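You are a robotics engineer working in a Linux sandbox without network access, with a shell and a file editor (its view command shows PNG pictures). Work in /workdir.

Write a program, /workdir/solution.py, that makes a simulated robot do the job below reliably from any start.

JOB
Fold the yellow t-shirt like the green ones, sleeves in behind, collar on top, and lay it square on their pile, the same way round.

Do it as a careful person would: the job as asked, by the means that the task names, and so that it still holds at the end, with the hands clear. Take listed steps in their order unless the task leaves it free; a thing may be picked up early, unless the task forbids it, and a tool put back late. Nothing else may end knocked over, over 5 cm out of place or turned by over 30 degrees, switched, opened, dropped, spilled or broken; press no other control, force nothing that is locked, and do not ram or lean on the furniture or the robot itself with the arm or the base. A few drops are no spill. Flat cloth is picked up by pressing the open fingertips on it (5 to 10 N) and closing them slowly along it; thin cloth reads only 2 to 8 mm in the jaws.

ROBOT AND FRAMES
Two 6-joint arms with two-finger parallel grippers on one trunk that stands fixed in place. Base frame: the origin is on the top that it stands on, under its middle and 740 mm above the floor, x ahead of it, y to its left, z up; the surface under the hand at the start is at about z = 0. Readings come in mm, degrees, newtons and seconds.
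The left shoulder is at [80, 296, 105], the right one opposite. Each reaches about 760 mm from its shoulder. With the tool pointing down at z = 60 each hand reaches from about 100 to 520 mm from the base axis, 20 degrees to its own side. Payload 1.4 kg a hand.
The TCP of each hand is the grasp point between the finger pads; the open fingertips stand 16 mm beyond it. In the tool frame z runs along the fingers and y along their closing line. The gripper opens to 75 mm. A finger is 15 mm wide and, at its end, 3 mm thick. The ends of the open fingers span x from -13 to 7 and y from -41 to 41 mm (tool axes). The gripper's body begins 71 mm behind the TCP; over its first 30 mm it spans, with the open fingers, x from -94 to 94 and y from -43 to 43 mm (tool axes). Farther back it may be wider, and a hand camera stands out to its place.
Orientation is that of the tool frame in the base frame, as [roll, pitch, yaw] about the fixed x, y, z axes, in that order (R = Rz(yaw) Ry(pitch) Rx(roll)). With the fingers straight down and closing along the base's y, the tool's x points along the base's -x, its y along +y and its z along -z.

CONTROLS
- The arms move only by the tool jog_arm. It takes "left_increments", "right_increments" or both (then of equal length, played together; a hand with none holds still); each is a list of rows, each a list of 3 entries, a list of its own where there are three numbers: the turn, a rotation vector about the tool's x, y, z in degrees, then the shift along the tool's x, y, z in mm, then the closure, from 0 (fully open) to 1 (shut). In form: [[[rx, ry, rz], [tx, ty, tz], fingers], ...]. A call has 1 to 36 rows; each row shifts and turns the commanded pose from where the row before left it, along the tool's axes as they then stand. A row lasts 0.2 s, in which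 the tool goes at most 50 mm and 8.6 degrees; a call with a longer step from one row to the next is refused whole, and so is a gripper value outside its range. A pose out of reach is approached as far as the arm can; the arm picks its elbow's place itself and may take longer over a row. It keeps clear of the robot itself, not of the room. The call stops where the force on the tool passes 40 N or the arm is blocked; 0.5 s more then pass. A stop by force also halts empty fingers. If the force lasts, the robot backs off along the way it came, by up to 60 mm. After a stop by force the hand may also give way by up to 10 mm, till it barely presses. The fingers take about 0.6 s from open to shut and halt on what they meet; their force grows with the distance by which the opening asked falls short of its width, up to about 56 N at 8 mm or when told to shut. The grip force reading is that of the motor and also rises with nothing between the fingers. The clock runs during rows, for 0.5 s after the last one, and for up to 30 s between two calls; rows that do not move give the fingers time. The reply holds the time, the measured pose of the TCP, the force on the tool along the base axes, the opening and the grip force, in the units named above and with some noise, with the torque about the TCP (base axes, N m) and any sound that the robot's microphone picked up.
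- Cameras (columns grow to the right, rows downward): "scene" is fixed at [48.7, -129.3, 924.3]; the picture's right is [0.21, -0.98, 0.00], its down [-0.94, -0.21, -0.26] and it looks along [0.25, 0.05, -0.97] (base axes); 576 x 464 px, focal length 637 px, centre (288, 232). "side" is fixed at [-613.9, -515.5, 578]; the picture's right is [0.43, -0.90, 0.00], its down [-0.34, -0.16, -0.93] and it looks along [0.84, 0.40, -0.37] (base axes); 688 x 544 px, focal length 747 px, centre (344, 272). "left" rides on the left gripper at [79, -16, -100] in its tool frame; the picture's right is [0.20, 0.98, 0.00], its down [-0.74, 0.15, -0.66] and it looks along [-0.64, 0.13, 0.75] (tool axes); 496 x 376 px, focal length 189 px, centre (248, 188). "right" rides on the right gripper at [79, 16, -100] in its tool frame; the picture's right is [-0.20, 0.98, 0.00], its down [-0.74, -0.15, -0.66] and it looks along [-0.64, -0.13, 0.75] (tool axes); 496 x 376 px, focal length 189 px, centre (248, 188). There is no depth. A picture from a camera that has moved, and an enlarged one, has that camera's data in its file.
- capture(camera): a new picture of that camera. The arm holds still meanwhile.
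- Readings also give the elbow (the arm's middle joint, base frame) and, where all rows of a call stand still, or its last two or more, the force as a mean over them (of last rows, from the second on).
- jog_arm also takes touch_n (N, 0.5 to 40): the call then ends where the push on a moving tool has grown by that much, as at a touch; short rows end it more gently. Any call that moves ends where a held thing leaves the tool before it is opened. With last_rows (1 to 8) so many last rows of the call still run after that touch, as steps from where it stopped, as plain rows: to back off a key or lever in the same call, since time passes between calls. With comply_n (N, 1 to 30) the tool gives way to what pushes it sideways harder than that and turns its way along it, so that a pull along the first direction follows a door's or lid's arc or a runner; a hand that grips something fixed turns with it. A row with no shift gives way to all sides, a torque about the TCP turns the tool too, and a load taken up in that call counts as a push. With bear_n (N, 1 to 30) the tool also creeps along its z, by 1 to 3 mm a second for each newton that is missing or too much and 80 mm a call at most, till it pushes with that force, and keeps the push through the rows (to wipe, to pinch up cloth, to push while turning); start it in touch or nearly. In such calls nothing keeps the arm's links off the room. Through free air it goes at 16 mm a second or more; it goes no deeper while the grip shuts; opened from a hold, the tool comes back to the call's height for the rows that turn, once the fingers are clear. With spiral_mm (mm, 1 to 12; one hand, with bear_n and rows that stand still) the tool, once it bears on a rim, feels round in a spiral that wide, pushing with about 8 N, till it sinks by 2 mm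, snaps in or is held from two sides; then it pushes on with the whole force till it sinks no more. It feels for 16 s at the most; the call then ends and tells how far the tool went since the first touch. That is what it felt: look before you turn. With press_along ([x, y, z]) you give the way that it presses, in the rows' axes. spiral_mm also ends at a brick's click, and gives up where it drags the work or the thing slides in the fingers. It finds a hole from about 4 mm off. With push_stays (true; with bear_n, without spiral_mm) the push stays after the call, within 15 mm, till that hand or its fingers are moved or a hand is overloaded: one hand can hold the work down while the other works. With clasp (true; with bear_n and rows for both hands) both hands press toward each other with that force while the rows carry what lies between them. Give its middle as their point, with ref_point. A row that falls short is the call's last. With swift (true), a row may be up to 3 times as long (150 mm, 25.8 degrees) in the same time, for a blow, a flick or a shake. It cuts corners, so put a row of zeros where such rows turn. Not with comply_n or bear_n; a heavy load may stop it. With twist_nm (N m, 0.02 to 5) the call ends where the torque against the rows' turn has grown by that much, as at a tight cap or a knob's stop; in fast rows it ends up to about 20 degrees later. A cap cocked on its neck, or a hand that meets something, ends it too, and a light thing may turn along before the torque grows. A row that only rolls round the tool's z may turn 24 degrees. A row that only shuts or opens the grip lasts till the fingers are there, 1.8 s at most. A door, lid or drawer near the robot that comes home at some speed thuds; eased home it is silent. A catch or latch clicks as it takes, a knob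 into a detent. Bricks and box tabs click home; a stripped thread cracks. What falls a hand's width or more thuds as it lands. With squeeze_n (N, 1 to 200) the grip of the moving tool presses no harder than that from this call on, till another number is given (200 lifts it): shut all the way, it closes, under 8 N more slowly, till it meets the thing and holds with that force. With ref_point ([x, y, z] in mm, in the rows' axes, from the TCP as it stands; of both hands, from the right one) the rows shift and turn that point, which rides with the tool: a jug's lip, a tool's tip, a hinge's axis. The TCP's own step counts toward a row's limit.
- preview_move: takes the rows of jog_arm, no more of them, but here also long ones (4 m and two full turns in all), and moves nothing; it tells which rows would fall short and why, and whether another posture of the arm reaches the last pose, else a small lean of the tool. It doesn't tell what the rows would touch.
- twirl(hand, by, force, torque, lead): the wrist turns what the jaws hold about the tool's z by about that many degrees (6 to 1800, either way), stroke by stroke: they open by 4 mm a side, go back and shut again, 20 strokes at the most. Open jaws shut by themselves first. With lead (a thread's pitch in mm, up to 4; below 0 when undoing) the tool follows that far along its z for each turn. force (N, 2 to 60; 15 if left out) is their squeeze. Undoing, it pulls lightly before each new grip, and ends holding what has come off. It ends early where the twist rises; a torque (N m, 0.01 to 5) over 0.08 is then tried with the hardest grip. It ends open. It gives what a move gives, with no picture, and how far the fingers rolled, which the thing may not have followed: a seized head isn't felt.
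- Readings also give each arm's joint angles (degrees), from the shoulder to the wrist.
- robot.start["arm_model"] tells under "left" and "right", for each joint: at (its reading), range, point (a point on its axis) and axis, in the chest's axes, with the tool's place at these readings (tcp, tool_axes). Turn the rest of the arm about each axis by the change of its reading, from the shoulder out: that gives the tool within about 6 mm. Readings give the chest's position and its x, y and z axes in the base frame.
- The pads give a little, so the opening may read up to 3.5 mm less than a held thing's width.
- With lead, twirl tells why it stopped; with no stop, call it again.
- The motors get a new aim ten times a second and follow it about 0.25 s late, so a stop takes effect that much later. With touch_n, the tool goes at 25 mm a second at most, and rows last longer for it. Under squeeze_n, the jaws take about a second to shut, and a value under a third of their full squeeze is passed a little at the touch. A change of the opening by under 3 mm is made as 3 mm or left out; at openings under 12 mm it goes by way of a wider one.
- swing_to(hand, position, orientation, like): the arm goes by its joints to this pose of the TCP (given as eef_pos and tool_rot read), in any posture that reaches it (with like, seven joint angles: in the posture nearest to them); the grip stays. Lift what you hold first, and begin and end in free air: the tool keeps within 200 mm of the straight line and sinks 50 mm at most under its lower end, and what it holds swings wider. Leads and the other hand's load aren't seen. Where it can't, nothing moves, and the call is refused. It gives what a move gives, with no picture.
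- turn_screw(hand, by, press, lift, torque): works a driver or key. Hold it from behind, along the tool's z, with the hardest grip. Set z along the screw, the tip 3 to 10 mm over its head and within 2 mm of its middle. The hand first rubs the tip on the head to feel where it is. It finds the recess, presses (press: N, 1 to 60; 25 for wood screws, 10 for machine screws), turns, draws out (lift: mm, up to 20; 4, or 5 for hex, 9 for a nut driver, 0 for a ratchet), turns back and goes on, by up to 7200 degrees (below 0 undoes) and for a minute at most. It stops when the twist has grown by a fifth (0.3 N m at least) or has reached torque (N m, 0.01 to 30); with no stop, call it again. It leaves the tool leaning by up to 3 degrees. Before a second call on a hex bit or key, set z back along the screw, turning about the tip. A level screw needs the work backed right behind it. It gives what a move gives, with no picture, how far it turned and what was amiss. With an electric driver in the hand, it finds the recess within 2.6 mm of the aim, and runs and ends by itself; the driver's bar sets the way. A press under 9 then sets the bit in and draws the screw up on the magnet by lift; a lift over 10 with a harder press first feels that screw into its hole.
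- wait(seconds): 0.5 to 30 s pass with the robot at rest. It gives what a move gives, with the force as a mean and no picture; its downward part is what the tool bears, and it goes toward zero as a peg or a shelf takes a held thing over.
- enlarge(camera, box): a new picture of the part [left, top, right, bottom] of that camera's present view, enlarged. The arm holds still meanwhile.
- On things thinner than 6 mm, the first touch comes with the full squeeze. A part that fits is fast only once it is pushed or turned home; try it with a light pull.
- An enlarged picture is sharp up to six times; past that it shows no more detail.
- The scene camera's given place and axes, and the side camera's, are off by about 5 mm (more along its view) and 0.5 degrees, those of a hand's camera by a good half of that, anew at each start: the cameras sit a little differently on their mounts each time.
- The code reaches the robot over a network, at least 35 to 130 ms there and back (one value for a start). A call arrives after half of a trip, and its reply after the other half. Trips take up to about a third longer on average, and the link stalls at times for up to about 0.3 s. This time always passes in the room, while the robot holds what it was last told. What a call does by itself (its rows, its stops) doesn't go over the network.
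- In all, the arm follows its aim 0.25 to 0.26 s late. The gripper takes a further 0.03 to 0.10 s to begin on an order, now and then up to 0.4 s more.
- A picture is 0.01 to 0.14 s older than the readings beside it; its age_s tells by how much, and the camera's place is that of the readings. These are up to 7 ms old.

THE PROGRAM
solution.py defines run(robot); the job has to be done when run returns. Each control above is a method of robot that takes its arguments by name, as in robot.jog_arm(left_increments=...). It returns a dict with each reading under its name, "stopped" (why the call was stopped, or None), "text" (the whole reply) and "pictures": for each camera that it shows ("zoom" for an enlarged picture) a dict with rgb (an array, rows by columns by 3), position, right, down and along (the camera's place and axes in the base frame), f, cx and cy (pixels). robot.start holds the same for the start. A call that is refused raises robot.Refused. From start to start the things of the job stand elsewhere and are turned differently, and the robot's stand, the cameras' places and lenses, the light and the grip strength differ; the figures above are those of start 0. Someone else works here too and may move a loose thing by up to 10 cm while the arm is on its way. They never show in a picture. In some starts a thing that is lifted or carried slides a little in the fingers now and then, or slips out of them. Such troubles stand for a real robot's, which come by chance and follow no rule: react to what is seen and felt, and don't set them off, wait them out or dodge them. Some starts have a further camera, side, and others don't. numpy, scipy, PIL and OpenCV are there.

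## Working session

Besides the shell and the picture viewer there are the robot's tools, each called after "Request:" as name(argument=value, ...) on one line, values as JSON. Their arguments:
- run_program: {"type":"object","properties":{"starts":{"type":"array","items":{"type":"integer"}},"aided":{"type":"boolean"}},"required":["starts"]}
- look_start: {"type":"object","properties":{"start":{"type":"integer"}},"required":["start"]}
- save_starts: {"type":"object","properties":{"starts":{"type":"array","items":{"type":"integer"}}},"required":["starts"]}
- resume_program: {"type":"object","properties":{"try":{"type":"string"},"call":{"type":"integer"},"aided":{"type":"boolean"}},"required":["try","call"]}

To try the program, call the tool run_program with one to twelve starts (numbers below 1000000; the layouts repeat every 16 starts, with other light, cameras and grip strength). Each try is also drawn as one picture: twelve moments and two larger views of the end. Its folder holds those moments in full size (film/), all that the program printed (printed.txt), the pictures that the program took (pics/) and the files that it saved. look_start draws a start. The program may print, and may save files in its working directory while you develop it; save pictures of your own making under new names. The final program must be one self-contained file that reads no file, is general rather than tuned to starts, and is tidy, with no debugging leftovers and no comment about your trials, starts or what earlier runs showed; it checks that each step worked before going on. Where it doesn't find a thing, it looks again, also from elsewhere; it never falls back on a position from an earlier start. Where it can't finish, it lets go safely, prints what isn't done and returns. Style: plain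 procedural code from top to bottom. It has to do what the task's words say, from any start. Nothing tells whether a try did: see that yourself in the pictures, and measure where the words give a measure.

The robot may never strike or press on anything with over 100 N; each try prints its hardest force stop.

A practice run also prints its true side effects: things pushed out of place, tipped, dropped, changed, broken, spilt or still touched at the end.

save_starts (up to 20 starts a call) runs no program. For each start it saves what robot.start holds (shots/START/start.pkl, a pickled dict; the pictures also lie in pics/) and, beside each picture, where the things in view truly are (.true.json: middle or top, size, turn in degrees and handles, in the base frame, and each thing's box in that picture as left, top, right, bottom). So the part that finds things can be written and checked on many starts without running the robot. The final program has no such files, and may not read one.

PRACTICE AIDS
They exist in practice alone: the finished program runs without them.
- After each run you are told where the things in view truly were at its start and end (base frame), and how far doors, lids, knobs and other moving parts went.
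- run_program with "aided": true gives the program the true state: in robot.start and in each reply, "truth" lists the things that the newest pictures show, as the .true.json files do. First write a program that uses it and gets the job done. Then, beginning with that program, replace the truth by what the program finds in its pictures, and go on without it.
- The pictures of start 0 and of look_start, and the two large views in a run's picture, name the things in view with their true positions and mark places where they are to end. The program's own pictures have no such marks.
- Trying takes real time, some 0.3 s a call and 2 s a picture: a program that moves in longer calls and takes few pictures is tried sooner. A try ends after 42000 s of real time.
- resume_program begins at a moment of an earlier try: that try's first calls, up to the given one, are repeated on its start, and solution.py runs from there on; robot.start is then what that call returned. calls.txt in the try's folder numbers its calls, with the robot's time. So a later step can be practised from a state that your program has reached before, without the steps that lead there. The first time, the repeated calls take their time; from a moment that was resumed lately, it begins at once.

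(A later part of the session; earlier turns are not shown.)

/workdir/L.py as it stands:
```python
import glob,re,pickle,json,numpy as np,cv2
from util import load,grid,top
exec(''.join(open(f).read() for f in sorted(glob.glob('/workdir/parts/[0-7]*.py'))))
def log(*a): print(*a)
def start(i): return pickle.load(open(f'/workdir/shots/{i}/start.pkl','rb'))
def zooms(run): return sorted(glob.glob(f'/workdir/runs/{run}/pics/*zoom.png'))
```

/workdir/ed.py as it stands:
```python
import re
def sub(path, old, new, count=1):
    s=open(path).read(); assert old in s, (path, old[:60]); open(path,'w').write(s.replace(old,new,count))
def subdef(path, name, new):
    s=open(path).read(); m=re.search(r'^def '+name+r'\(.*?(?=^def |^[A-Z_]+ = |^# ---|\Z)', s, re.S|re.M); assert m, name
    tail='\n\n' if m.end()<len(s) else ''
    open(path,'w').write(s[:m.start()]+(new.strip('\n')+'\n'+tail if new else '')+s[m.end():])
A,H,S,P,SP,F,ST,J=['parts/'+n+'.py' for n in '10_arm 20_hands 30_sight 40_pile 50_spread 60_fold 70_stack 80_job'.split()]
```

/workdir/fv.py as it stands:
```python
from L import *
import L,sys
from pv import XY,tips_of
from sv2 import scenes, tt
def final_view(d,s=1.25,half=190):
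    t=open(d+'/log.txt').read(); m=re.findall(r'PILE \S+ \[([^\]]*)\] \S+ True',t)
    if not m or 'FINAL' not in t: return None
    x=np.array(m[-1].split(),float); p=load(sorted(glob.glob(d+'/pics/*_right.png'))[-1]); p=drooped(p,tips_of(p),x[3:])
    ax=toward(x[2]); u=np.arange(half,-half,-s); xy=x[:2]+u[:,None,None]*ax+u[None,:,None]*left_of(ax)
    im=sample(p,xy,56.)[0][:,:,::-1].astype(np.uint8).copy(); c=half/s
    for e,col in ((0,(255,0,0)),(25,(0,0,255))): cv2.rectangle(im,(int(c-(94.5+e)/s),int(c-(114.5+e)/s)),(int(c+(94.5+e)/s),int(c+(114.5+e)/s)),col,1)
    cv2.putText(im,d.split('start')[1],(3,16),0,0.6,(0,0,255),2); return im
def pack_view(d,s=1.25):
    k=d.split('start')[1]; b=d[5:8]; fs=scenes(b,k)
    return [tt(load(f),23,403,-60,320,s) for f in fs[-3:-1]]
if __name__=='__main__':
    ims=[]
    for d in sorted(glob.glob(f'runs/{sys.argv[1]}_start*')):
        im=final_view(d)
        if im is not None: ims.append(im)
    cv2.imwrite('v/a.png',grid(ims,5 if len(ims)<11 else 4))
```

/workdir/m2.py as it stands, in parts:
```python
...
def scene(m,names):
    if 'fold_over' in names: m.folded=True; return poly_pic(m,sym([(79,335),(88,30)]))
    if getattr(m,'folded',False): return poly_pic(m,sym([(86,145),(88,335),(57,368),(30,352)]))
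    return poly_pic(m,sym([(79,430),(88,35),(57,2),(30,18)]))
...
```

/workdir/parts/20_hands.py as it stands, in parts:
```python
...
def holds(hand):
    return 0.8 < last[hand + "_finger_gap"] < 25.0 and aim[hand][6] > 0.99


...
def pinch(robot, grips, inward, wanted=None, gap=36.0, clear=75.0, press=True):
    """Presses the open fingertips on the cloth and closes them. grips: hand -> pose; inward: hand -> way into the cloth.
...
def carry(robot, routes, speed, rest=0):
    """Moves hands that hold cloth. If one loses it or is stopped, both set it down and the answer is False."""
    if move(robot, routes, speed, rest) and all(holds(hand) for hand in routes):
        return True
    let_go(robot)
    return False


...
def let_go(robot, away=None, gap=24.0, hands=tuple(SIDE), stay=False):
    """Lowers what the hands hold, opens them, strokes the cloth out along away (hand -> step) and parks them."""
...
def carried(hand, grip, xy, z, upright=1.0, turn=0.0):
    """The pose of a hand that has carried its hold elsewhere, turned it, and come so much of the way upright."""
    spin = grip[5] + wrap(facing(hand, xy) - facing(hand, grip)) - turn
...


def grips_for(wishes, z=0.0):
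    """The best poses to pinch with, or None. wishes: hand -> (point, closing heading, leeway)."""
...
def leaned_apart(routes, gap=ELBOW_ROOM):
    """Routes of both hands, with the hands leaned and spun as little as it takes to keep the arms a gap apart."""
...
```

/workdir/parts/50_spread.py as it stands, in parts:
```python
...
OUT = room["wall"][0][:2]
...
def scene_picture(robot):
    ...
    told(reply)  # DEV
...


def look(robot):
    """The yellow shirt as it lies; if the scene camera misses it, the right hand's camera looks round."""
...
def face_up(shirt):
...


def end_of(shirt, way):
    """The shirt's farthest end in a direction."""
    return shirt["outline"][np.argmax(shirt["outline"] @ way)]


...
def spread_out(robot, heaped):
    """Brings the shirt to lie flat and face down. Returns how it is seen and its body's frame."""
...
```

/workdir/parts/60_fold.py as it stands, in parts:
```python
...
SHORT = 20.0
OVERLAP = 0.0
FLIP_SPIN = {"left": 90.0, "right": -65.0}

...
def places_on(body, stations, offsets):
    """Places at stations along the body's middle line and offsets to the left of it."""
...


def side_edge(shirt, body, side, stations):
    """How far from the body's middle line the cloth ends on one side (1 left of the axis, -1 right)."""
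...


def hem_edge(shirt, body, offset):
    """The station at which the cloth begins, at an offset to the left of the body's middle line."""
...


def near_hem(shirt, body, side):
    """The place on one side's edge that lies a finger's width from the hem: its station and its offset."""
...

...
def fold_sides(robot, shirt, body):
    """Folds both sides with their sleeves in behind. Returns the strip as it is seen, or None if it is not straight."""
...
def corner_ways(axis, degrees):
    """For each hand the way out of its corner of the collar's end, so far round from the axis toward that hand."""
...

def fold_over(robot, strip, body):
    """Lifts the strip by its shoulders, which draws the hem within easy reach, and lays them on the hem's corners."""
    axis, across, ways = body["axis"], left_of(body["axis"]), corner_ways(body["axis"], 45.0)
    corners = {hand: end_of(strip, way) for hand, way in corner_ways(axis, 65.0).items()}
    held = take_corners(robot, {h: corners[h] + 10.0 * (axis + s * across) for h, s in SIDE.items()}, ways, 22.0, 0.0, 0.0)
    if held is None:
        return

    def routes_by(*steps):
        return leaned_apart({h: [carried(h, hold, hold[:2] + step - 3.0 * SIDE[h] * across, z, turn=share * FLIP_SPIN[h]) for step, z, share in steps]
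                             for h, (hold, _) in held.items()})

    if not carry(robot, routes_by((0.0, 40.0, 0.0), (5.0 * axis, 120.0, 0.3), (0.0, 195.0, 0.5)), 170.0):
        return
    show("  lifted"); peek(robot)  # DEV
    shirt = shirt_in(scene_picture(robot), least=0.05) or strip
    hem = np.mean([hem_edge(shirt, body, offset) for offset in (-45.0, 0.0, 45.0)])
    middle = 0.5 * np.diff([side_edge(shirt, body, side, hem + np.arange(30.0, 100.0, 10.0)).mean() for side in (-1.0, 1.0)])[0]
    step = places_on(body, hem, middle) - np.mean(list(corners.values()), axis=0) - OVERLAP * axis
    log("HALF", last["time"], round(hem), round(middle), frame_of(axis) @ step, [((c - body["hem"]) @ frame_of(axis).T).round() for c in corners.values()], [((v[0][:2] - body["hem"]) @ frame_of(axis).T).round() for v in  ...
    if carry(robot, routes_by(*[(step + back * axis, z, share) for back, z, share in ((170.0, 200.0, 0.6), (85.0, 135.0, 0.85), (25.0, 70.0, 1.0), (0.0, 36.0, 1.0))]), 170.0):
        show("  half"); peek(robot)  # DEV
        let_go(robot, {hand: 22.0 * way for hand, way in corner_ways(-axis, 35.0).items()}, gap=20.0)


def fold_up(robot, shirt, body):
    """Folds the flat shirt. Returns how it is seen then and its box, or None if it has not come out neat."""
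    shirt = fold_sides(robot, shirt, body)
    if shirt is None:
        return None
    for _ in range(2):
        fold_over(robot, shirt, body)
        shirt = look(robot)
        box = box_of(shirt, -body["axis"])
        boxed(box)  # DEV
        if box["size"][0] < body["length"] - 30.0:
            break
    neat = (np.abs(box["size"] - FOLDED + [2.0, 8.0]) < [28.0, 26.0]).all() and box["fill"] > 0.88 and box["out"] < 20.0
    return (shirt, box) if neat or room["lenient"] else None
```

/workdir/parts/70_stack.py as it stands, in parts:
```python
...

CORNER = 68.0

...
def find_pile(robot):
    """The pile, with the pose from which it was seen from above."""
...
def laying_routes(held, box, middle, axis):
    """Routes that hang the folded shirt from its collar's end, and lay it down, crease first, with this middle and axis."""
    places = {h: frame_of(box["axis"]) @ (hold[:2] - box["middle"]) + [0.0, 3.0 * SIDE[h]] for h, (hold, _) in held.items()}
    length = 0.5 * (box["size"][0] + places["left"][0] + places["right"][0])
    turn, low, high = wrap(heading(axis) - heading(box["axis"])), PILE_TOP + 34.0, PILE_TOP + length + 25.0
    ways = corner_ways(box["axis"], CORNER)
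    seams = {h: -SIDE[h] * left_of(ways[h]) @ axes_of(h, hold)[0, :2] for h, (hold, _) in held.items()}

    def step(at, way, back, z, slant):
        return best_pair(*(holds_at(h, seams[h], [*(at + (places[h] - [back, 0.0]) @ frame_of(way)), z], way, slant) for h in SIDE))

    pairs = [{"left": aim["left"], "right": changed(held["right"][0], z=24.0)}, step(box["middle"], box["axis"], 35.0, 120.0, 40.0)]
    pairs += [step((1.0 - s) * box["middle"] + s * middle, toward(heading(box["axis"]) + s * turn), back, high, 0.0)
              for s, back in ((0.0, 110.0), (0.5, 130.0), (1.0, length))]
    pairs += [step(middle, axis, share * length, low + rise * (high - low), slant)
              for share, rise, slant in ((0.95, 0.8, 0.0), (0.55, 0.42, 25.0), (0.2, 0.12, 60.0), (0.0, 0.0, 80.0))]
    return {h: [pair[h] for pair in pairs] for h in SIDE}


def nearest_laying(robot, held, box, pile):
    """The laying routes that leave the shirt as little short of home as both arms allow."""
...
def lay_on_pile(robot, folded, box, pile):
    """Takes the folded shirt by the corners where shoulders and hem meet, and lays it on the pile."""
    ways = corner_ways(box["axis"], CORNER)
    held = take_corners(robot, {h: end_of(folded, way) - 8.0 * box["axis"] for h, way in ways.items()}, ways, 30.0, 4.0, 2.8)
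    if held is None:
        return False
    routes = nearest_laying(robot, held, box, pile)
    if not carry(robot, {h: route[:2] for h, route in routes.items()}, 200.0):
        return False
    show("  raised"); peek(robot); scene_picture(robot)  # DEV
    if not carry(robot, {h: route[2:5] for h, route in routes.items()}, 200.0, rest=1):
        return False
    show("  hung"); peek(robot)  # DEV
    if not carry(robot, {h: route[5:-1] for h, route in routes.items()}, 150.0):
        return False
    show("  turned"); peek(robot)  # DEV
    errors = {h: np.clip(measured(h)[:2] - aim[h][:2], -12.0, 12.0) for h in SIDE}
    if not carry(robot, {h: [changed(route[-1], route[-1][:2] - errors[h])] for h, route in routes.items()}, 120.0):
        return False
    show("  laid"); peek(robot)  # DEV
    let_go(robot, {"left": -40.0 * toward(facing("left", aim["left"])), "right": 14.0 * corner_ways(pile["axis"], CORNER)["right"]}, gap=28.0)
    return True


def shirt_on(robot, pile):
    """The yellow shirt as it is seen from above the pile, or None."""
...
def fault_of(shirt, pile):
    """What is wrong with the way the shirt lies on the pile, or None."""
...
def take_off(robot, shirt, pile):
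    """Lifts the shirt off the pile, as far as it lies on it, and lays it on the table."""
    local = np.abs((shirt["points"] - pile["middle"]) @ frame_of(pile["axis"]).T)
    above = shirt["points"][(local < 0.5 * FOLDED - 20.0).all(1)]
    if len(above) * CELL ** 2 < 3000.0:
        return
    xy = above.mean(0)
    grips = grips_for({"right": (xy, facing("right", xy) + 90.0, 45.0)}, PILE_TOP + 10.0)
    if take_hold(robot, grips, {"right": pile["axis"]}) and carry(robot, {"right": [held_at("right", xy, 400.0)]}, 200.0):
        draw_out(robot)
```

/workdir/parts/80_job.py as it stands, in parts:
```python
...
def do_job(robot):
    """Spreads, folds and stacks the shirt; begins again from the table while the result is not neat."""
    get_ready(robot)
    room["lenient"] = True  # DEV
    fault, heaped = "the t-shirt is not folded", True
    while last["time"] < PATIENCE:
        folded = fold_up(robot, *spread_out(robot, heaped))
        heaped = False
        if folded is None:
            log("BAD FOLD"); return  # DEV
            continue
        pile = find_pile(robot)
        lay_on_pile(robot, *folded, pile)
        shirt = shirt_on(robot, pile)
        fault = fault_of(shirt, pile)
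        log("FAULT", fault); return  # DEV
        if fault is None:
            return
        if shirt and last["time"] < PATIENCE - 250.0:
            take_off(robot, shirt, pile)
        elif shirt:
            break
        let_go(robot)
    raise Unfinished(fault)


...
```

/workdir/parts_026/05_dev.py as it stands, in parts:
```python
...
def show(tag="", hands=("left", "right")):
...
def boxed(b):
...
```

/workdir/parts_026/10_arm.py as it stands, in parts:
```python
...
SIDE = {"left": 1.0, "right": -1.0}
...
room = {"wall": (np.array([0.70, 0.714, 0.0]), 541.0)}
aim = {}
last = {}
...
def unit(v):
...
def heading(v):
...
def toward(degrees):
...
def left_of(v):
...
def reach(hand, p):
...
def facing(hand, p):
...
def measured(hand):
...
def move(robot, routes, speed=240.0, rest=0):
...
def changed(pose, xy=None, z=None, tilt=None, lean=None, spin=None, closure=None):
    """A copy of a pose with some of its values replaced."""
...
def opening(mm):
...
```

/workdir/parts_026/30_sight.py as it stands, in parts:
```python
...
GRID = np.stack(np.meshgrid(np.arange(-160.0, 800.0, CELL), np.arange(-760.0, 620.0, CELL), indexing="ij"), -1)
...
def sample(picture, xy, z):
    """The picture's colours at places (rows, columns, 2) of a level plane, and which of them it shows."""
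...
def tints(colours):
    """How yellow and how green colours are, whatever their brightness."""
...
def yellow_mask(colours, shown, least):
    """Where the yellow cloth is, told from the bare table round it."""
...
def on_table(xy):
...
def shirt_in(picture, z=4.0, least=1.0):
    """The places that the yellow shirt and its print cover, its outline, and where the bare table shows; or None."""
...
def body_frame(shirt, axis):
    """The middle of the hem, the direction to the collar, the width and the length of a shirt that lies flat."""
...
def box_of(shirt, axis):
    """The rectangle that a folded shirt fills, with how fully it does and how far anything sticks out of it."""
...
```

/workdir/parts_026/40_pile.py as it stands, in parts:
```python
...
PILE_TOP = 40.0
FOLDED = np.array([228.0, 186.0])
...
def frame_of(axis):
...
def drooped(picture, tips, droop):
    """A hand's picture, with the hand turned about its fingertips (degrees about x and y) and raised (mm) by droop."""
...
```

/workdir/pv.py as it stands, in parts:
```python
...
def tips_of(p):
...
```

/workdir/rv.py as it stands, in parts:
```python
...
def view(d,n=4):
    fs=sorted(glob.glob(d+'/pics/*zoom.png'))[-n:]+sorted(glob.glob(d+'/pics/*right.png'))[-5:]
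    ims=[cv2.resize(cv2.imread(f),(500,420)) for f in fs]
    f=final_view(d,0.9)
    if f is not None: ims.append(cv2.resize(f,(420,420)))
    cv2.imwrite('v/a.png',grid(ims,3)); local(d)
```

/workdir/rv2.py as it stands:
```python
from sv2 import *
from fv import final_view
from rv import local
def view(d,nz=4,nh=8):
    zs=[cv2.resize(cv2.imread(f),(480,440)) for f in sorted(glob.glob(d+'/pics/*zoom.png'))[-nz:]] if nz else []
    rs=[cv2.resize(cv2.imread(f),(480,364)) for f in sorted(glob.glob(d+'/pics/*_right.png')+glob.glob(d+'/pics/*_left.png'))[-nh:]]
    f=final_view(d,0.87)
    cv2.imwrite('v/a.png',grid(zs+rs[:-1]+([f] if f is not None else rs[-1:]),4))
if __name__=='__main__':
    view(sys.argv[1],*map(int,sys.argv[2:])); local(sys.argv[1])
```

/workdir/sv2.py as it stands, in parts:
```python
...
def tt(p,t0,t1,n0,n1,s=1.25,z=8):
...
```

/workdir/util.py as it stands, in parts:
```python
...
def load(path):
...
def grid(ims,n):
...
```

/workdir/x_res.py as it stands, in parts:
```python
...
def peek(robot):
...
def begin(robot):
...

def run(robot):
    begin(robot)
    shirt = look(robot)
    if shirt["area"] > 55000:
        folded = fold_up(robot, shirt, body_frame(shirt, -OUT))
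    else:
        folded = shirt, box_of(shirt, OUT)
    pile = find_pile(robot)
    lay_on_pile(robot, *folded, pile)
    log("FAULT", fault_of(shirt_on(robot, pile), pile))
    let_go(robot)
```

View /workdir/v/a.png

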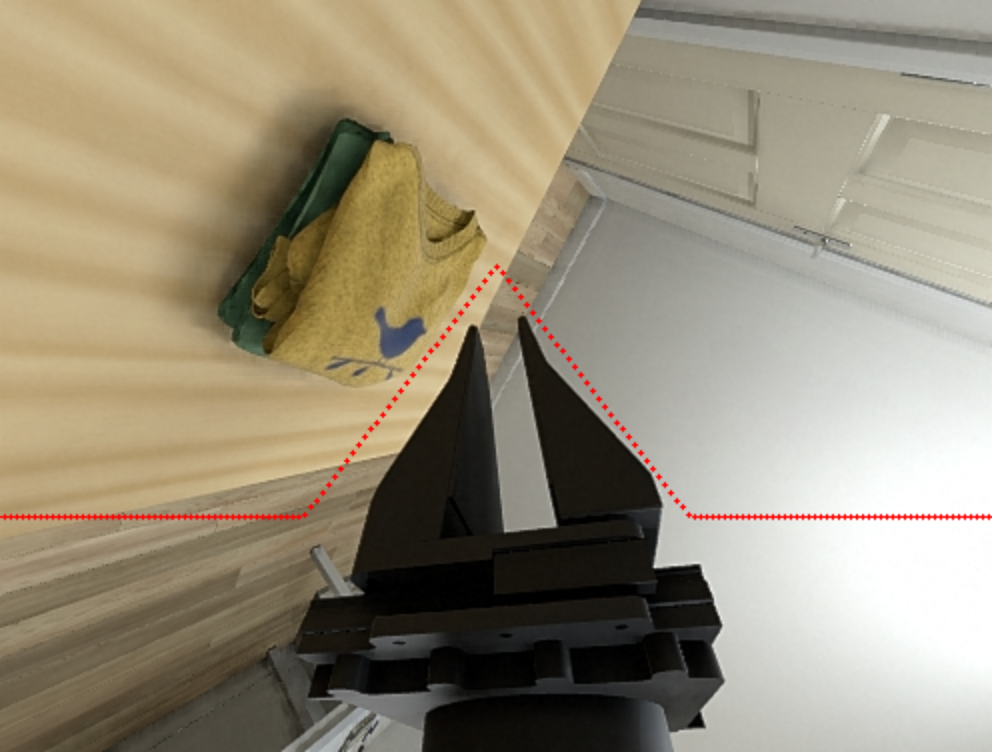

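```bash
cd /workdir && python - <<'E'
from ed import *
sub(SP,'return shirt["outline"][np.argmax(shirt["outline"] @ way)]','return shirt["points"][np.argmax(shirt["points"] @ way)]')
subdef(H,'take_hold','''
def take_hold(robot, grips, inward, depths=None, gap=36.0, least=0.0, aside=0.0):
    """Pinches; a hand that holds nothing, or less than least, tries again farther in and aside. Returns the holds, or None."""
    if grips is None:
        log("NO GRIP")  # DEV
        return None
    held = pinch(robot, grips, inward, depths, gap)
    again = {h: changed(g, g[:2] + 8.0 * inward[h] + aside) for h, g in grips.items() if not holds(h) or last[h + "_finger_gap"] < least}
    if again:
        move(robot, {h: [changed(aim[h], closure=opening(30.0)), changed(aim[h], z=grips[h][2] + 50.0, closure=opening(30.0))] for h in again})
        held.update(pinch(robot, again, inward, depths and {h: depths[h] + 8.0 for h in again}, gap + 8.0, 50.0))
    if all(holds(hand) for hand in grips):
        return held
    let_go(robot)
    return None
''')
subdef(F,'take_corners','''
def take_corners(robot, corners, ways, depths, least=0.0, aside=0.0):
    """Pinches two corners (hand -> corner), each along its way out; the left hand makes room for the right."""
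    held = {}
    for hand in SIDE:
        grips = grips_for({hand: (corners[hand] - depths[hand] * ways[hand], heading(ways[hand]), 0.0)}, 2.0)
        hold = take_hold(robot, grips, {hand: -ways[hand]}, {hand: depths[hand]}, depths[hand] + 16.0, least, aside)
        if hold is None:
            return None
        held[hand] = hold[hand][0]
        if hand == "left" and not carry(robot, {hand: [changed(held[hand], z=20.0, tilt=50.0)]}, 200.0):
            return None
    return held
''')
subdef(F,'fold_over','''
def fold_over(robot, strip, body):
    """Lifts the strip by its shoulders, which draws the hem within easy reach, and lays them on the hem's corners.

    Returns for each hand the place on its side's edge that lies a finger's width from the hem; None if it has failed."""
    axis, across = body["axis"], left_of(body["axis"])
    corners = {hand: end_of(strip, way) for hand, way in corner_ways(axis, 65.0).items()}
    held = take_corners(robot, {h: corners[h] + 10.0 * (axis + s * across) for h, s in SIDE.items()}, corner_ways(axis, 45.0), dict.fromkeys(SIDE, 22.0))
    if held is None:
        return None

    def routes_by(*steps):
        return leaned_apart({h: [carried(h, hold, hold[:2] + step - 3.0 * SIDE[h] * across, z, turn=share * FLIP_SPIN[h]) for step, z, share in steps]
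                             for h, hold in held.items()})

    if not carry(robot, routes_by((0.0, 40.0, 0.0), (10.0 * axis, 120.0, 0.3), (10.0 * axis, 200.0, 0.5)), 170.0):
        return None
    show("  lifted")  # DEV
    shirt = shirt_in(scene_picture(robot), least=0.05) or strip
    lower = {"hem": places_on(body, np.mean([hem_edge(shirt, body, offset) for offset in (-45.0, 0.0, 45.0)]), 0.0), "axis": axis}
    stations = np.arange(30.0, 100.0, 10.0)
    middle = 0.5 * np.median(side_edge(shirt, lower, 1.0, stations) - side_edge(shirt, lower, -1.0, stations))
    step = places_on(lower, 0.0, middle) - np.mean(list(corners.values()), axis=0)
    hems = {h: places_on(lower, *np.multiply(near_hem(shirt, lower, -s), [1.0, -s])) for h, s in SIDE.items()}
    log("HALF", last["time"], round(lower["hem"] @ OUT), round(middle), (frame_of(axis) @ step).round(), [((c - body["hem"]) @ frame_of(axis).T).round() for c in corners.values()], [((v[:2] - body["hem"]) @ frame_of(axis).T).round() for v in held.values()], [near_hem(shirt, lower, s) for s in (-1., 1.)])  # DEV
    laying = ((170.0, 200.0, 0.6), (85.0, 135.0, 0.85), (25.0, 70.0, 1.0), (0.0, 36.0, 1.0))
    if not carry(robot, routes_by(*[(step + back * axis, z, share) for back, z, share in laying]), 170.0):
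        return None
    show("  half")  # DEV
    let_go(robot, {hand: 22.0 * way for hand, way in corner_ways(-axis, 35.0).items()}, gap=20.0)
    return hems
''')
sub(F,'OVERLAP = 0.0\n','')
subdef(F,'fold_up','''
def fold_up(robot, shirt, body):
    """Folds the flat shirt. Returns how it is seen then, with its box and its hem's corners; None if it is not neat."""
    shirt = fold_sides(robot, shirt, body)
    if shirt is None:
        return None
    for _ in range(2):
        hems = fold_over(robot, shirt, body)
        shirt = look(robot)
        box = box_of(shirt, -body["axis"])
        boxed(box)  # DEV
        if box["size"][0] < body["length"] - 30.0:
            break
    neat = (np.abs(box["size"] - FOLDED + [8.0, 4.0]) < [24.0, 26.0]).all() and box["fill"] > 0.88 and box["out"] < 20.0
    return {**shirt, **box, "hems": hems} if hems and (neat or room["lenient"]) else None
''')
s=open(ST).read()
s=s.replace('for h, (hold, _) in held.items()','for h, hold in held.items()').replace('held["right"][0], z=24.0','held["right"], z=24.0').replace('CORNER = 68.0','CORNER = 80.0')
s=s.replace('step(box["middle"], box["axis"], 35.0, 120.0, 40.0)]','step(box["middle"], box["axis"], 45.0, 100.0, 45.0),\n             step(box["middle"], box["axis"], 140.0, 165.0, 0.0)]')
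s=s.replace('for s, back in ((0.0, 110.0), (0.5, 130.0), (1.0, length))','for s, back in ((0.0, 150.0), (0.5, 150.0), (1.0, length))')
open(ST,'w').write(s)
subdef(ST,'lay_on_pile','''
def take_pack(robot, pack):
    """Pinches the folded shirt at the two corners where its shoulders lie on its hem, with all their layers."""
    axis, ways = pack["axis"], corner_ways(pack["axis"], CORNER)
    frame, corners, depths = {"hem": pack["middle"], "axis": axis}, {}, {}
    for hand, side in SIDE.items():
        hem = frame_of(axis) @ (pack["hems"][hand] - pack["middle"])
        shoulder = (end_of(pack, corner_ways(axis, 60.0)[hand]) - pack["middle"]) @ axis
        station = np.clip(hem[0], shoulder - 40.0, shoulder - 10.0)
        edge = side_edge(pack, frame, side, [station])[0]
        corners[hand], depths[hand] = places_on(frame, station, side * edge), 28.0 + np.clip(edge - side * hem[1], 0.0, 12.0)
        log("  holds", hand, hem.round(), round(shoulder), round(edge))  # DEV
    return take_corners(robot, corners, ways, depths, 3.3, -10.0 * axis)


def lay_on_pile(robot, pack, pile):
    """Hangs the folded shirt from its collar's end and lays it on the pile, as far as both hands reach."""
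    held = take_pack(robot, pack)
    if held is None:
        return False
    routes = nearest_laying(robot, held, pack, pile)
    if not carry(robot, {h: route[:3] for h, route in routes.items()}, 200.0):
        return False
    seen = shirt_in(scene_picture(robot), least=0.05)
    show("  raised"); log("  left behind", seen and ((seen["points"] - 0.5 * (held["left"] + held["right"])[:2]) @ pack["axis"]).max().round())  # DEV
    if not carry(robot, {h: route[3:6] for h, route in routes.items()}, 200.0, rest=1):
        return False
    show("  hung"); peek(robot)  # DEV
    if not carry(robot, {h: route[6:-1] for h, route in routes.items()}, 150.0):
        return False
    errors = {h: np.clip(measured(h)[:2] - aim[h][:2], -12.0, 12.0) for h in SIDE}
    if not carry(robot, {h: [changed(route[-1], route[-1][:2] - errors[h])] for h, route in routes.items()}, 120.0):
        return False
    show("  laid"); peek(robot)  # DEV
    away = {"left": -40.0 * toward(facing("left", aim["left"])), "right": 14.0 * corner_ways(pile["axis"], CORNER)["right"]}
    let_go(robot, away, gap=28.0, stay=True)
    let_go(robot, hands=["left"])
    return True


def draw_by_edge(robot, at, step):
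    """Draws the shirt over the pile by a step, holding it at the middle of the edge that leads."""
    way = unit(step)
    grips = grips_for({"right": (at - 26.0 * way, heading(way), 0.0)}, PILE_TOP + 6.0)
    held = take_hold(robot, grips, {"right": -way}, gap=52.0)
    if held is None:
        return
    hold = held["right"][0]
    if not carry(robot, {"right": [carried("right", hold, hold[:2] + share * step, hold[2] + 20.0) for share in (0.0, 0.7)]}, 90.0):
        return
    error = np.clip(measured("right")[:2] - aim["right"][:2], -12.0, 12.0)
    if carry(robot, {"right": [carried("right", hold, hold[:2] + step - error, hold[2] + 16.0)]}, 70.0):
        show("  drawn", ["right"])  # DEV
        let_go(robot, {"right": 6.0 * way}, gap=40.0, hands=["right"], stay=True)


def square_up(robot, pack, pile):
    """Draws the shirt, along and across, until it lies in the middle of the pile. Returns it as it is seen then, or None."""
    frame, half = frame_of(pile["axis"]), 0.5 * pack["size"]
    for pulls_left in range(3, -1, -1):
        shirt = shirt_on(robot, pile)
        if shirt is None:
            return None
        low, high = np.percentile((shirt["points"] - pile["middle"]) @ frame.T, [1.5, 98.5], axis=0)
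        off = np.where(low + high > 70.0, low + 0.97 * half, np.where(low + high < -70.0, high - 0.97 * half, 0.5 * (low + high)))
        log("OFF", last["time"], off.round(), low.round(), high.round())  # DEV
        k = np.argmax(np.abs(off))
        if abs(off[k]) < 14.0 or not pulls_left or not face_up(shirt):
            break
        step = -off[k] * frame[k]
        step -= np.clip(off[1 - k], -0.15 * abs(off[k]), 0.15 * abs(off[k])) * frame[1 - k]
        draw_by_edge(robot, pile["target"] + off @ frame - np.sign(off[k]) * half[k] * frame[k], step)
    return shirt
''')
sub(J,'''        folded = fold_up(robot, *spread_out(robot, heaped))
        heaped = False
        if folded is None:''','''        pack = fold_up(robot, *spread_out(robot, heaped))
        heaped = False
        if pack is None:''')
sub(J,'''        lay_on_pile(robot, *folded, pile)
        shirt = shirt_on(robot, pile)
''','''        lay_on_pile(robot, pack, pile)
        shirt = square_up(robot, pack, pile)
''')
s=open('x_res.py').read()
s=s[:s.index('def run(robot)')]+'''def run(robot):
    begin(robot)
    shirt = look(robot)
    pack = fold_up(robot, shirt, body_frame(shirt, -OUT))
    pile = find_pile(robot)
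    if FORCE is not None: pile["target"] = pile["target"] + FORCE @ frame_of(pile["axis"])
    lay_on_pile(robot, pack, pile)
    if FORCE is not None: pile["target"] = pile["target"] - FORCE @ frame_of(pile["axis"])
    log("FAULT", fault_of(square_up(robot, pack, pile), pile))
    peek(robot)
    let_go(robot)
FORCE = None
'''
open('x_res.py','w').write(s)
E
python - <<'E'
from L import *
from pv import tips_of
import re
d='runs/028_start32'
t=open(d+'/log.txt').read(); x=np.array(re.findall(r'PILE \S+ \[([^\]]*)\] \S+ True',t)[-1].split(),float)
p=load(d+'/pics/144_right.png'); p=drooped(p,tips_of(p),x[3:])
col,shown=sample(p,GRID,56.); shown&=on_table(GRID)
m=yellow_mask(col,shown,1.0); y,g=tints(col)
sl=(slice(200,480),slice(20,320))
a=col[sl][...,::-1].astype(np.uint8); b=np.clip(y[sl]*250,0,255).astype(np.uint8); c=(m[sl]*255).astype(np.uint8); e=np.clip(128+g[sl]*400,0,255).astype(np.uint8)
cv2.imwrite('v/a.png',cv2.resize(np.hstack([a]+[cv2.cvtColor(k,cv2.COLOR_GRAY2BGR) for k in (b,e,c)]),None,fx=1.5,fy=1.5))
E
```

```text
(no output)
```

View /workdir/v/a.png

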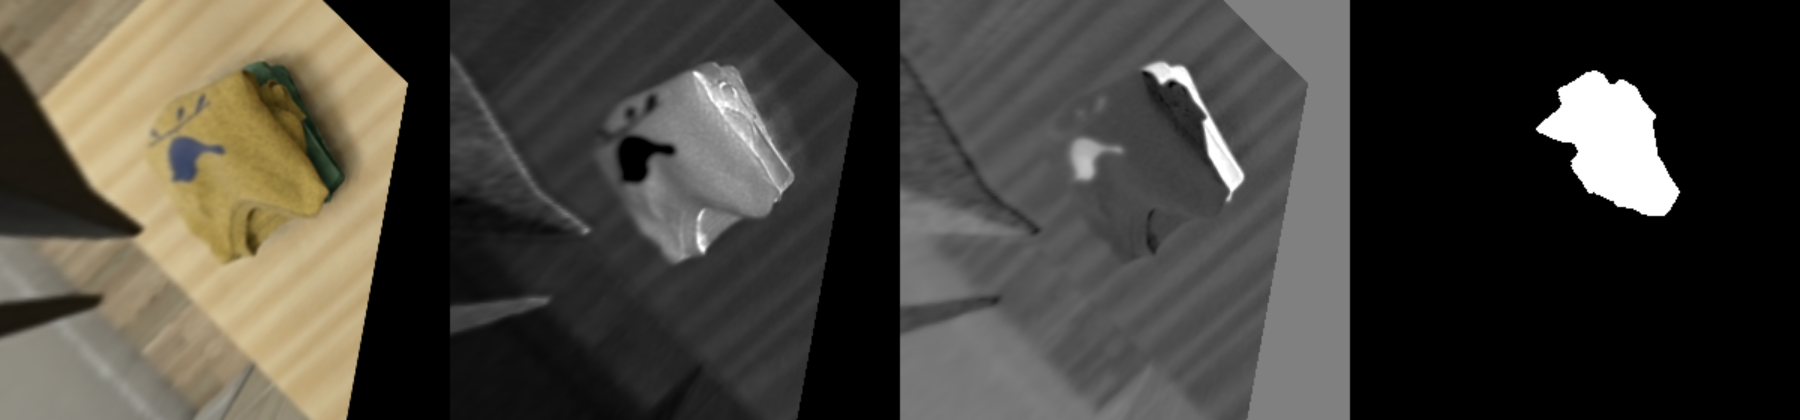

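```bash
cd /workdir && cat parts/*.py x_res.py > solution.py; python m2.py 0 | cut -c1-200 | tail -32
```

```text
  pinch 14.4 r [219,-166,3,0,0,40] e[0,0,15] gap 3
  lifted 17.2 l [127,-83,200,18,0,-36] e[0,0,0] gap 3 r [219,-171,200,30,25,70] e[0,0,0] gap 3
HALF 17.2 333 0 [-298.    0.] [array([393., -86.]), array([392.,  86.])] [array([388., -61.]), array([387.,  61.])] [(np.float64(17.377953432003128), np.float64(79.18685717205285)), (np.float64(18.622
  half 20.2 l [343,137,36,19,-5,-31] e[0,0,0] gap 3 r [435,49,36,11,25,107] e[0,0,0] gap 3
BOX 24.8 [327.  30.] 45 [211. 174.] 0.99 12
PILE 28.4 [ 452.6 -402.2   29.1   -0.4   -0.6   -0.1] 0.9 True
  corner [0. 0.]
  holds left [64. 81.] 81 89
  holds right [ 66. -76.] 86 86
  hover 34.2 l [316,130,22,0,0,-70] e[0,0,0] gap 52.481737226814815
  edge left None [316. 130.   3.]
  pinch 37.6 l [326,112,3,0,0,-70] e[0,0,18] gap 3
  hover 39.8 l [312,120,22,0,0,-70] e[0,0,0] gap 60.48173722681481
  edge left None [312. 120.   3.]
  pinch 43.2 l [323,98,3,0,0,-70] e[0,0,18] gap 3
  hover 47.6 r [425,21,29,15,3,-10] e[0,0,0] gap 53.89476179239188
  edge right None [425.  21.   3.]
  pinch 51.0 r [396,30,3,15,3,-10] e[0,0,25] gap 3
  hover 53.2 r [415,16,27,15,3,-10] e[0,0,0] gap 61.894761792391876
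  edge right None [415.  16.   3.]
  pinch 56.6 r [383,28,3,15,3,-10] e[0,0,24] gap 3
TURN [0. 0.] 29 1 [[64,4,-43],[72,16,-3],[72,16,-3],[72,12,-2],[92,4,2],[88,8,2],[80,4,-23],[80,0,-56],[84,-4,-77]] [[28,28,-18],[28,52,-61],[36,48,-52],[40,44,-51],[32,48,-63],[36,56,-61],[16,44,-69]
  preview []
  raised 59.6 l [227,-2,165,72,16,-3] e[0,0,0] gap 3 r [292,-67,165,28,52,-61] e[0,0,0] gap 3
  left behind 70.0
  hung 63.0 l [336,-412,218,92,4,2] e[0,0,0] gap 3 r [382,-492,218,32,48,-63] e[0,0,0] gap 3
  laid 66.6 l [470,-337,74,84,-4,-77] e[0,0,0] gap 3 r [516,-417,74,12,16,-53] e[0,0,0] gap 3
OFF 74.8 [-8.  3.] [-107.  -79.] [90. 84.]
BOX 74.8 [ 444. -404.] 29 [203. 168.] 1.0 8
FINAL [-8.  3.] 0 [203. 168.]
FAULT the t-shirt is not folded neatly to the size of the others
```

```bash
cd /workdir && python - <<'E'
from ed import *
sub(ST,'28.0 + np.clip(edge - side * hem[1], 0.0, 12.0)','27.0 + np.clip(edge - side * hem[1], 0.0, 9.0)')
sub(H,'g[:2] + 8.0 * inward[h] + aside','g[:2] + 6.0 * inward[h] + aside')
sub(H,'{h: depths[h] + 8.0 for h in again}, gap + 8.0','{h: depths[h] + 6.0 for h in again}, gap + 6.0')
E
cat parts/*.py x_res.py > solution.py
```

```text
(no output)
```

Request:
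resume_program(try="019_start32", call=55, aided=true)

```text
start 32: the program ran to its end; ended at 185 s after 67 calls; force stops 0; side effects: none; picture: runs/029_start32/film.png
truly, at the start (base frame, mm): yellow stamped t-shirt middle [228.0, -173.0, 30.0], its own corners (two of the hem, then the upper outer ends) [[195.0, -189.0, 2.0], [161.0, -141.0, 2.0], [174.0, -181.0, 23.0], [252.0, -148.0, 2.0]], the middle of its top edge [207.0, -104.0, 2.0], 21% lying open; folded green t-shirt middle [449.0, -400.0, 31.0], turned -61.0 degrees; folded green t-shirt middle [455.0, -392.0, 10.0], turned -63.0 degrees
truly, at the end (base frame, mm): yellow stamped t-shirt middle [464.0, -415.0, 60.0], its own corners (two of the hem, then the upper outer ends) [[542.0, -471.0, 41.0], [525.0, -372.0, 43.0], [454.0, -441.0, 83.0], [454.0, -352.0, 43.0]], the middle of its top edge [539.0, -368.0, 43.0], 23% lying open; folded green t-shirt middle [449.0, -400.0, 31.0], turned -61.0 degrees; folded green t-shirt middle [455.0, -392.0, 10.0], turned -63.0 degrees
```

```bash
cd /workdir && sed -n '/HALF/,$p' runs/029_start32/log.txt | grep -v truth | cut -c1-230; python rv2.py runs/029_start32 3 8
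```

```text
HALF 117.8 317 -16 [-297.   -5.] [array([409., -95.]), array([425.,  73.])] [array([406., -70.]), array([408.,  44.])] [(np.float64(11.405359554505713), np.float64(91.13329621879242)), (np.float64(22.127115388374985), np.float64(6
  half 121.2 l [319,141,40,23,-4,-34] e[-6,4,4] gap 1.9 r [401,48,42,5,26,107] e[-9,-5,6] gap 2.2
BOX 126.0 [292.  31.] 45 [212. 185.] 1.0 10
PILE 130.2 [ 505.7 -366.5   29.4    1.6   -6.9   -0. ] 1.3 True
  corner [-57.  -4.]
  holds left [77. 64.] 94 94
  holds right [ 69. -90.] 104 93
  hover 135.4 l [277,143,31,-2,-1,-71] e[-9,-1,9] gap 51.8
  edge left 7.5 [287. 139.   9.]
  pinch 138.8 l [298,126,6,0,-2,-72] e[-6,2,14] gap 4.0
  hover 143.2 r [391,21,37,10,3,-7] e[-10,2,10] gap 45.6
  edge right 8.5 [397.  21.  11.]
  pinch 146.7 r [391,27,8,11,2,-9] e[7,-1,21] gap 8.1
TURN [0. 0.] 29 1 [[64,4,-45],[72,16,-5],[72,20,-6],[72,12,-3],[88,4,1],[84,4,0],[76,-4,-23],[80,-8,-57],[84,-8,-77]] [[24,28,-19],[24,48,-63],[40,44,-46],[44,48,-48],[36,48,-58],[32,48,-62],[20,40,-62],[20,20,-49],[24,12,-48]]
  preview []
  raised 150.2 l [197,19,157,71,15,-8] e[-4,-2,-8] gap 3.7 r [287,-63,160,23,47,-61] e[5,4,-5] gap 4.7
  left behind -48.0
  hung 153.9 l [386,-363,246,89,5,0] e[-2,5,10] gap 3.7 r [443,-468,238,37,48,-58] e[1,6,1] gap 4.3
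  laid 158.2 l [536,-285,87,84,-7,-75] e[0,-1,13] gap 3.7 r [591,-389,84,26,13,-48] e[-7,5,10] gap 4.3
OFF 167.9 [ 66. -20.] [ -37. -119.] [139.  79.]
  hover 170.1 r [493,-394,74,7,-11,58] e[-5,4,6] gap 51.1
  pinch 173.5 r [495,-399,49,9,-13,56] e[-8,-4,20] gap 8.1
  drawn 176.5 r [440,-413,63,0,-1,52] e[6,0,-5] gap 7.8
OFF 181.1 [ 17. -11.] [ -76. -104.] [110.  82.]
BOX 181.1 [ 526. -369.] 23 [187. 194.] 0.87 4
FINAL [ 17. -12.] -6 [187. 194.]
FAULT the t-shirt is not the same way round as the others
32 own [[3, -99, 152], [19, -50, 210], [-52, -53, 138], [-4, 33, 138]] neck [-2, 5, 240] top 275 cor [[-130, -92], [4, -112], [34, -18], [-42, 83]]
32 own [[71, -130, 22], [136, -33, 34], [41, -47, 85], [74, 29, 43]] neck [168, -8, 55] top 112 cor [[-23, -118], [142, -80], [156, 70], [-12, 66]]
32 own [[72, -122, 13], [120, -30, 21], [41, -48, 83], [75, 27, 43]] neck [129, -13, 2] top 93 cor [[-22, -118], [156, -75], [150, 78], [-15, 66]]
32 own [[47, -107, 41], [80, -12, 43], [-16, -38, 83], [28, 40, 43]] neck [94, -16, 43] top 97 cor [[-73, -103], [100, -81], [113, 64], [-49, 80]]
32 own [[47, -107, 41], [80, -12, 43], [-16, -38, 83], [28, 40, 43]] neck [94, -16, 43] top 97 cor [[-73, -103], [100, -81], [113, 64], [-49, 80]]
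```

View /workdir/v/a.png

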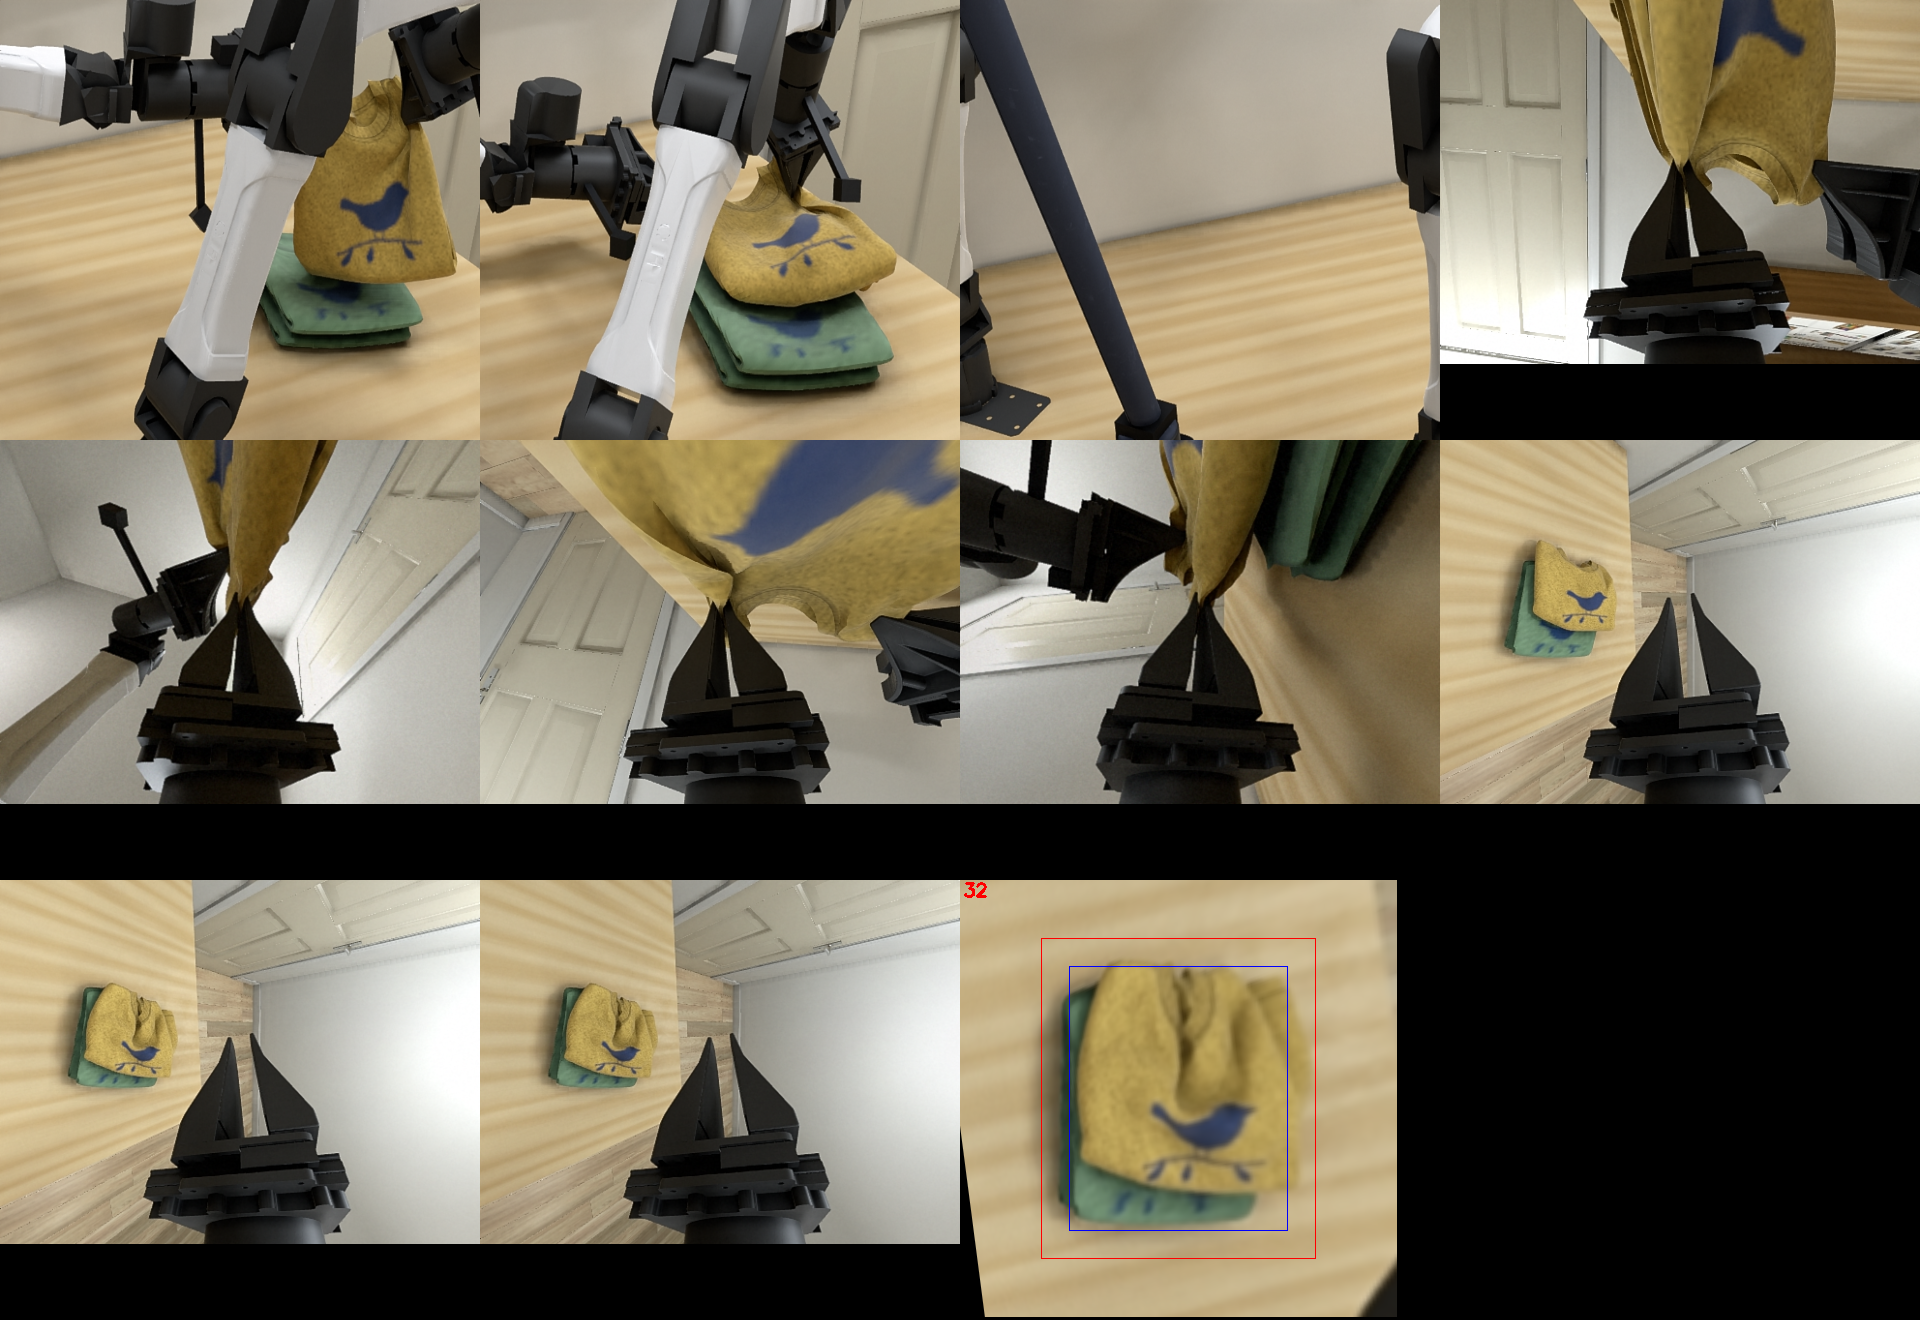

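```bash
cd /workdir && grep -A1 -n "BOX 126\|raised\|half" runs/029_start32/log.txt | grep truth | cut -c1-200;  grep -B1 -n "BOX 126\|raised" runs/029_start32/log.txt | grep truth | cut -c1-200; ls runs/029_start32/pics | grep png | tr '\n' ' '; python - <<'E'
from sv2 import *
d='runs/029_start32/pics/'
fs=sorted(glob.glob(d+'*.png'))
sc=[f for f in fs if 'scene' in f]
i=fs.index(sc[-2])
sel=[f for f in fs[i+1:i+8] if 'left' in f or 'right' in f][2:4]
ims=[cv2.resize(cv2.imread(f)[40:300,100:400],(640,555),interpolation=cv2.INTER_CUBIC) for f in sel]
ims.append(tt(load(sc[-3]),70,350,110,370,0.47,15))
ims.append(tt(load(sc[-2]),70,350,110,370,0.47,15))
ims.append(tt(load(sc[-1]),70,350,110,370,0.47,15))
rs=sorted(glob.glob(d+'*right.png'))
ims.append(cv2.resize(cv2.imread(rs[-5])[90:260,50:230],(590,555),interpolation=cv2.INTER_CUBIC))
print(sel,rs)
cv2.imwrite('v/a.png',grid(ims,3))
E
```

```text
16-   truth [[[352,90,12],[373,72,12],[309,-7,18],[237,84,14]],[370,95,3],0.26,40,[[161,20,13],[283,-105,22],[420,48,32],[298,160,20]]]
18-   truth [[[352,90,12],[373,72,12],[309,-7,18],[237,84,14]],[370,95,3],0.26,40,[[161,20,13],[283,-105,22],[420,48,32],[298,160,20]]]
16-   truth [[[352,90,12],[373,72,12],[309,-7,18],[237,84,14]],[370,95,3],0.26,40,[[161,20,13],[283,-105,22],[420,48,32],[298,160,20]]]
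32-   truth [[[322,-17,100],[279,-3,141],[284,-65,65],[241,45,60]],[267,-3,157],0.15,196,[[285,-149,24],[349,-5,30],[235,55,50],[170,-16,12]]]
072_scene.png 076_scene.png 077_side.png 078_right.png 079_scene.png 082_left.png 088_right.png 091_right.png 094_scene.png 099_scene.png 101_right.png 104_right.png 107_left.png 113_right.png 118_scene.png 120_zoom.png 121_right.png 122_left.png 125_zoom.png 127_right.png 128_left.png 134_right.png 144_right.png 145_zoom.png 146_right.png 147_left.png ['runs/029_start32/pics/107_left.png', 'runs/029_start32/pics/113_right.png'] ['runs/029_start32/pics/078_right.png', 'runs/029_start32/pics/088_right.png', 'runs/029_start32/pics/091_right.png', 'runs/029_start32/pics/101_right.png', 'runs/029_start32/pics/104_right.png', 'runs/029_start32/pics/113_right.png', 'runs/029_start32/pics/121_right.png', 'runs/029_start32/pics/127_right.png', 'runs/029_start32/pics/134_right.png', 'runs/029_start32/pics/144_right.png', 'runs/029_start32/pics/146_right.png']
```

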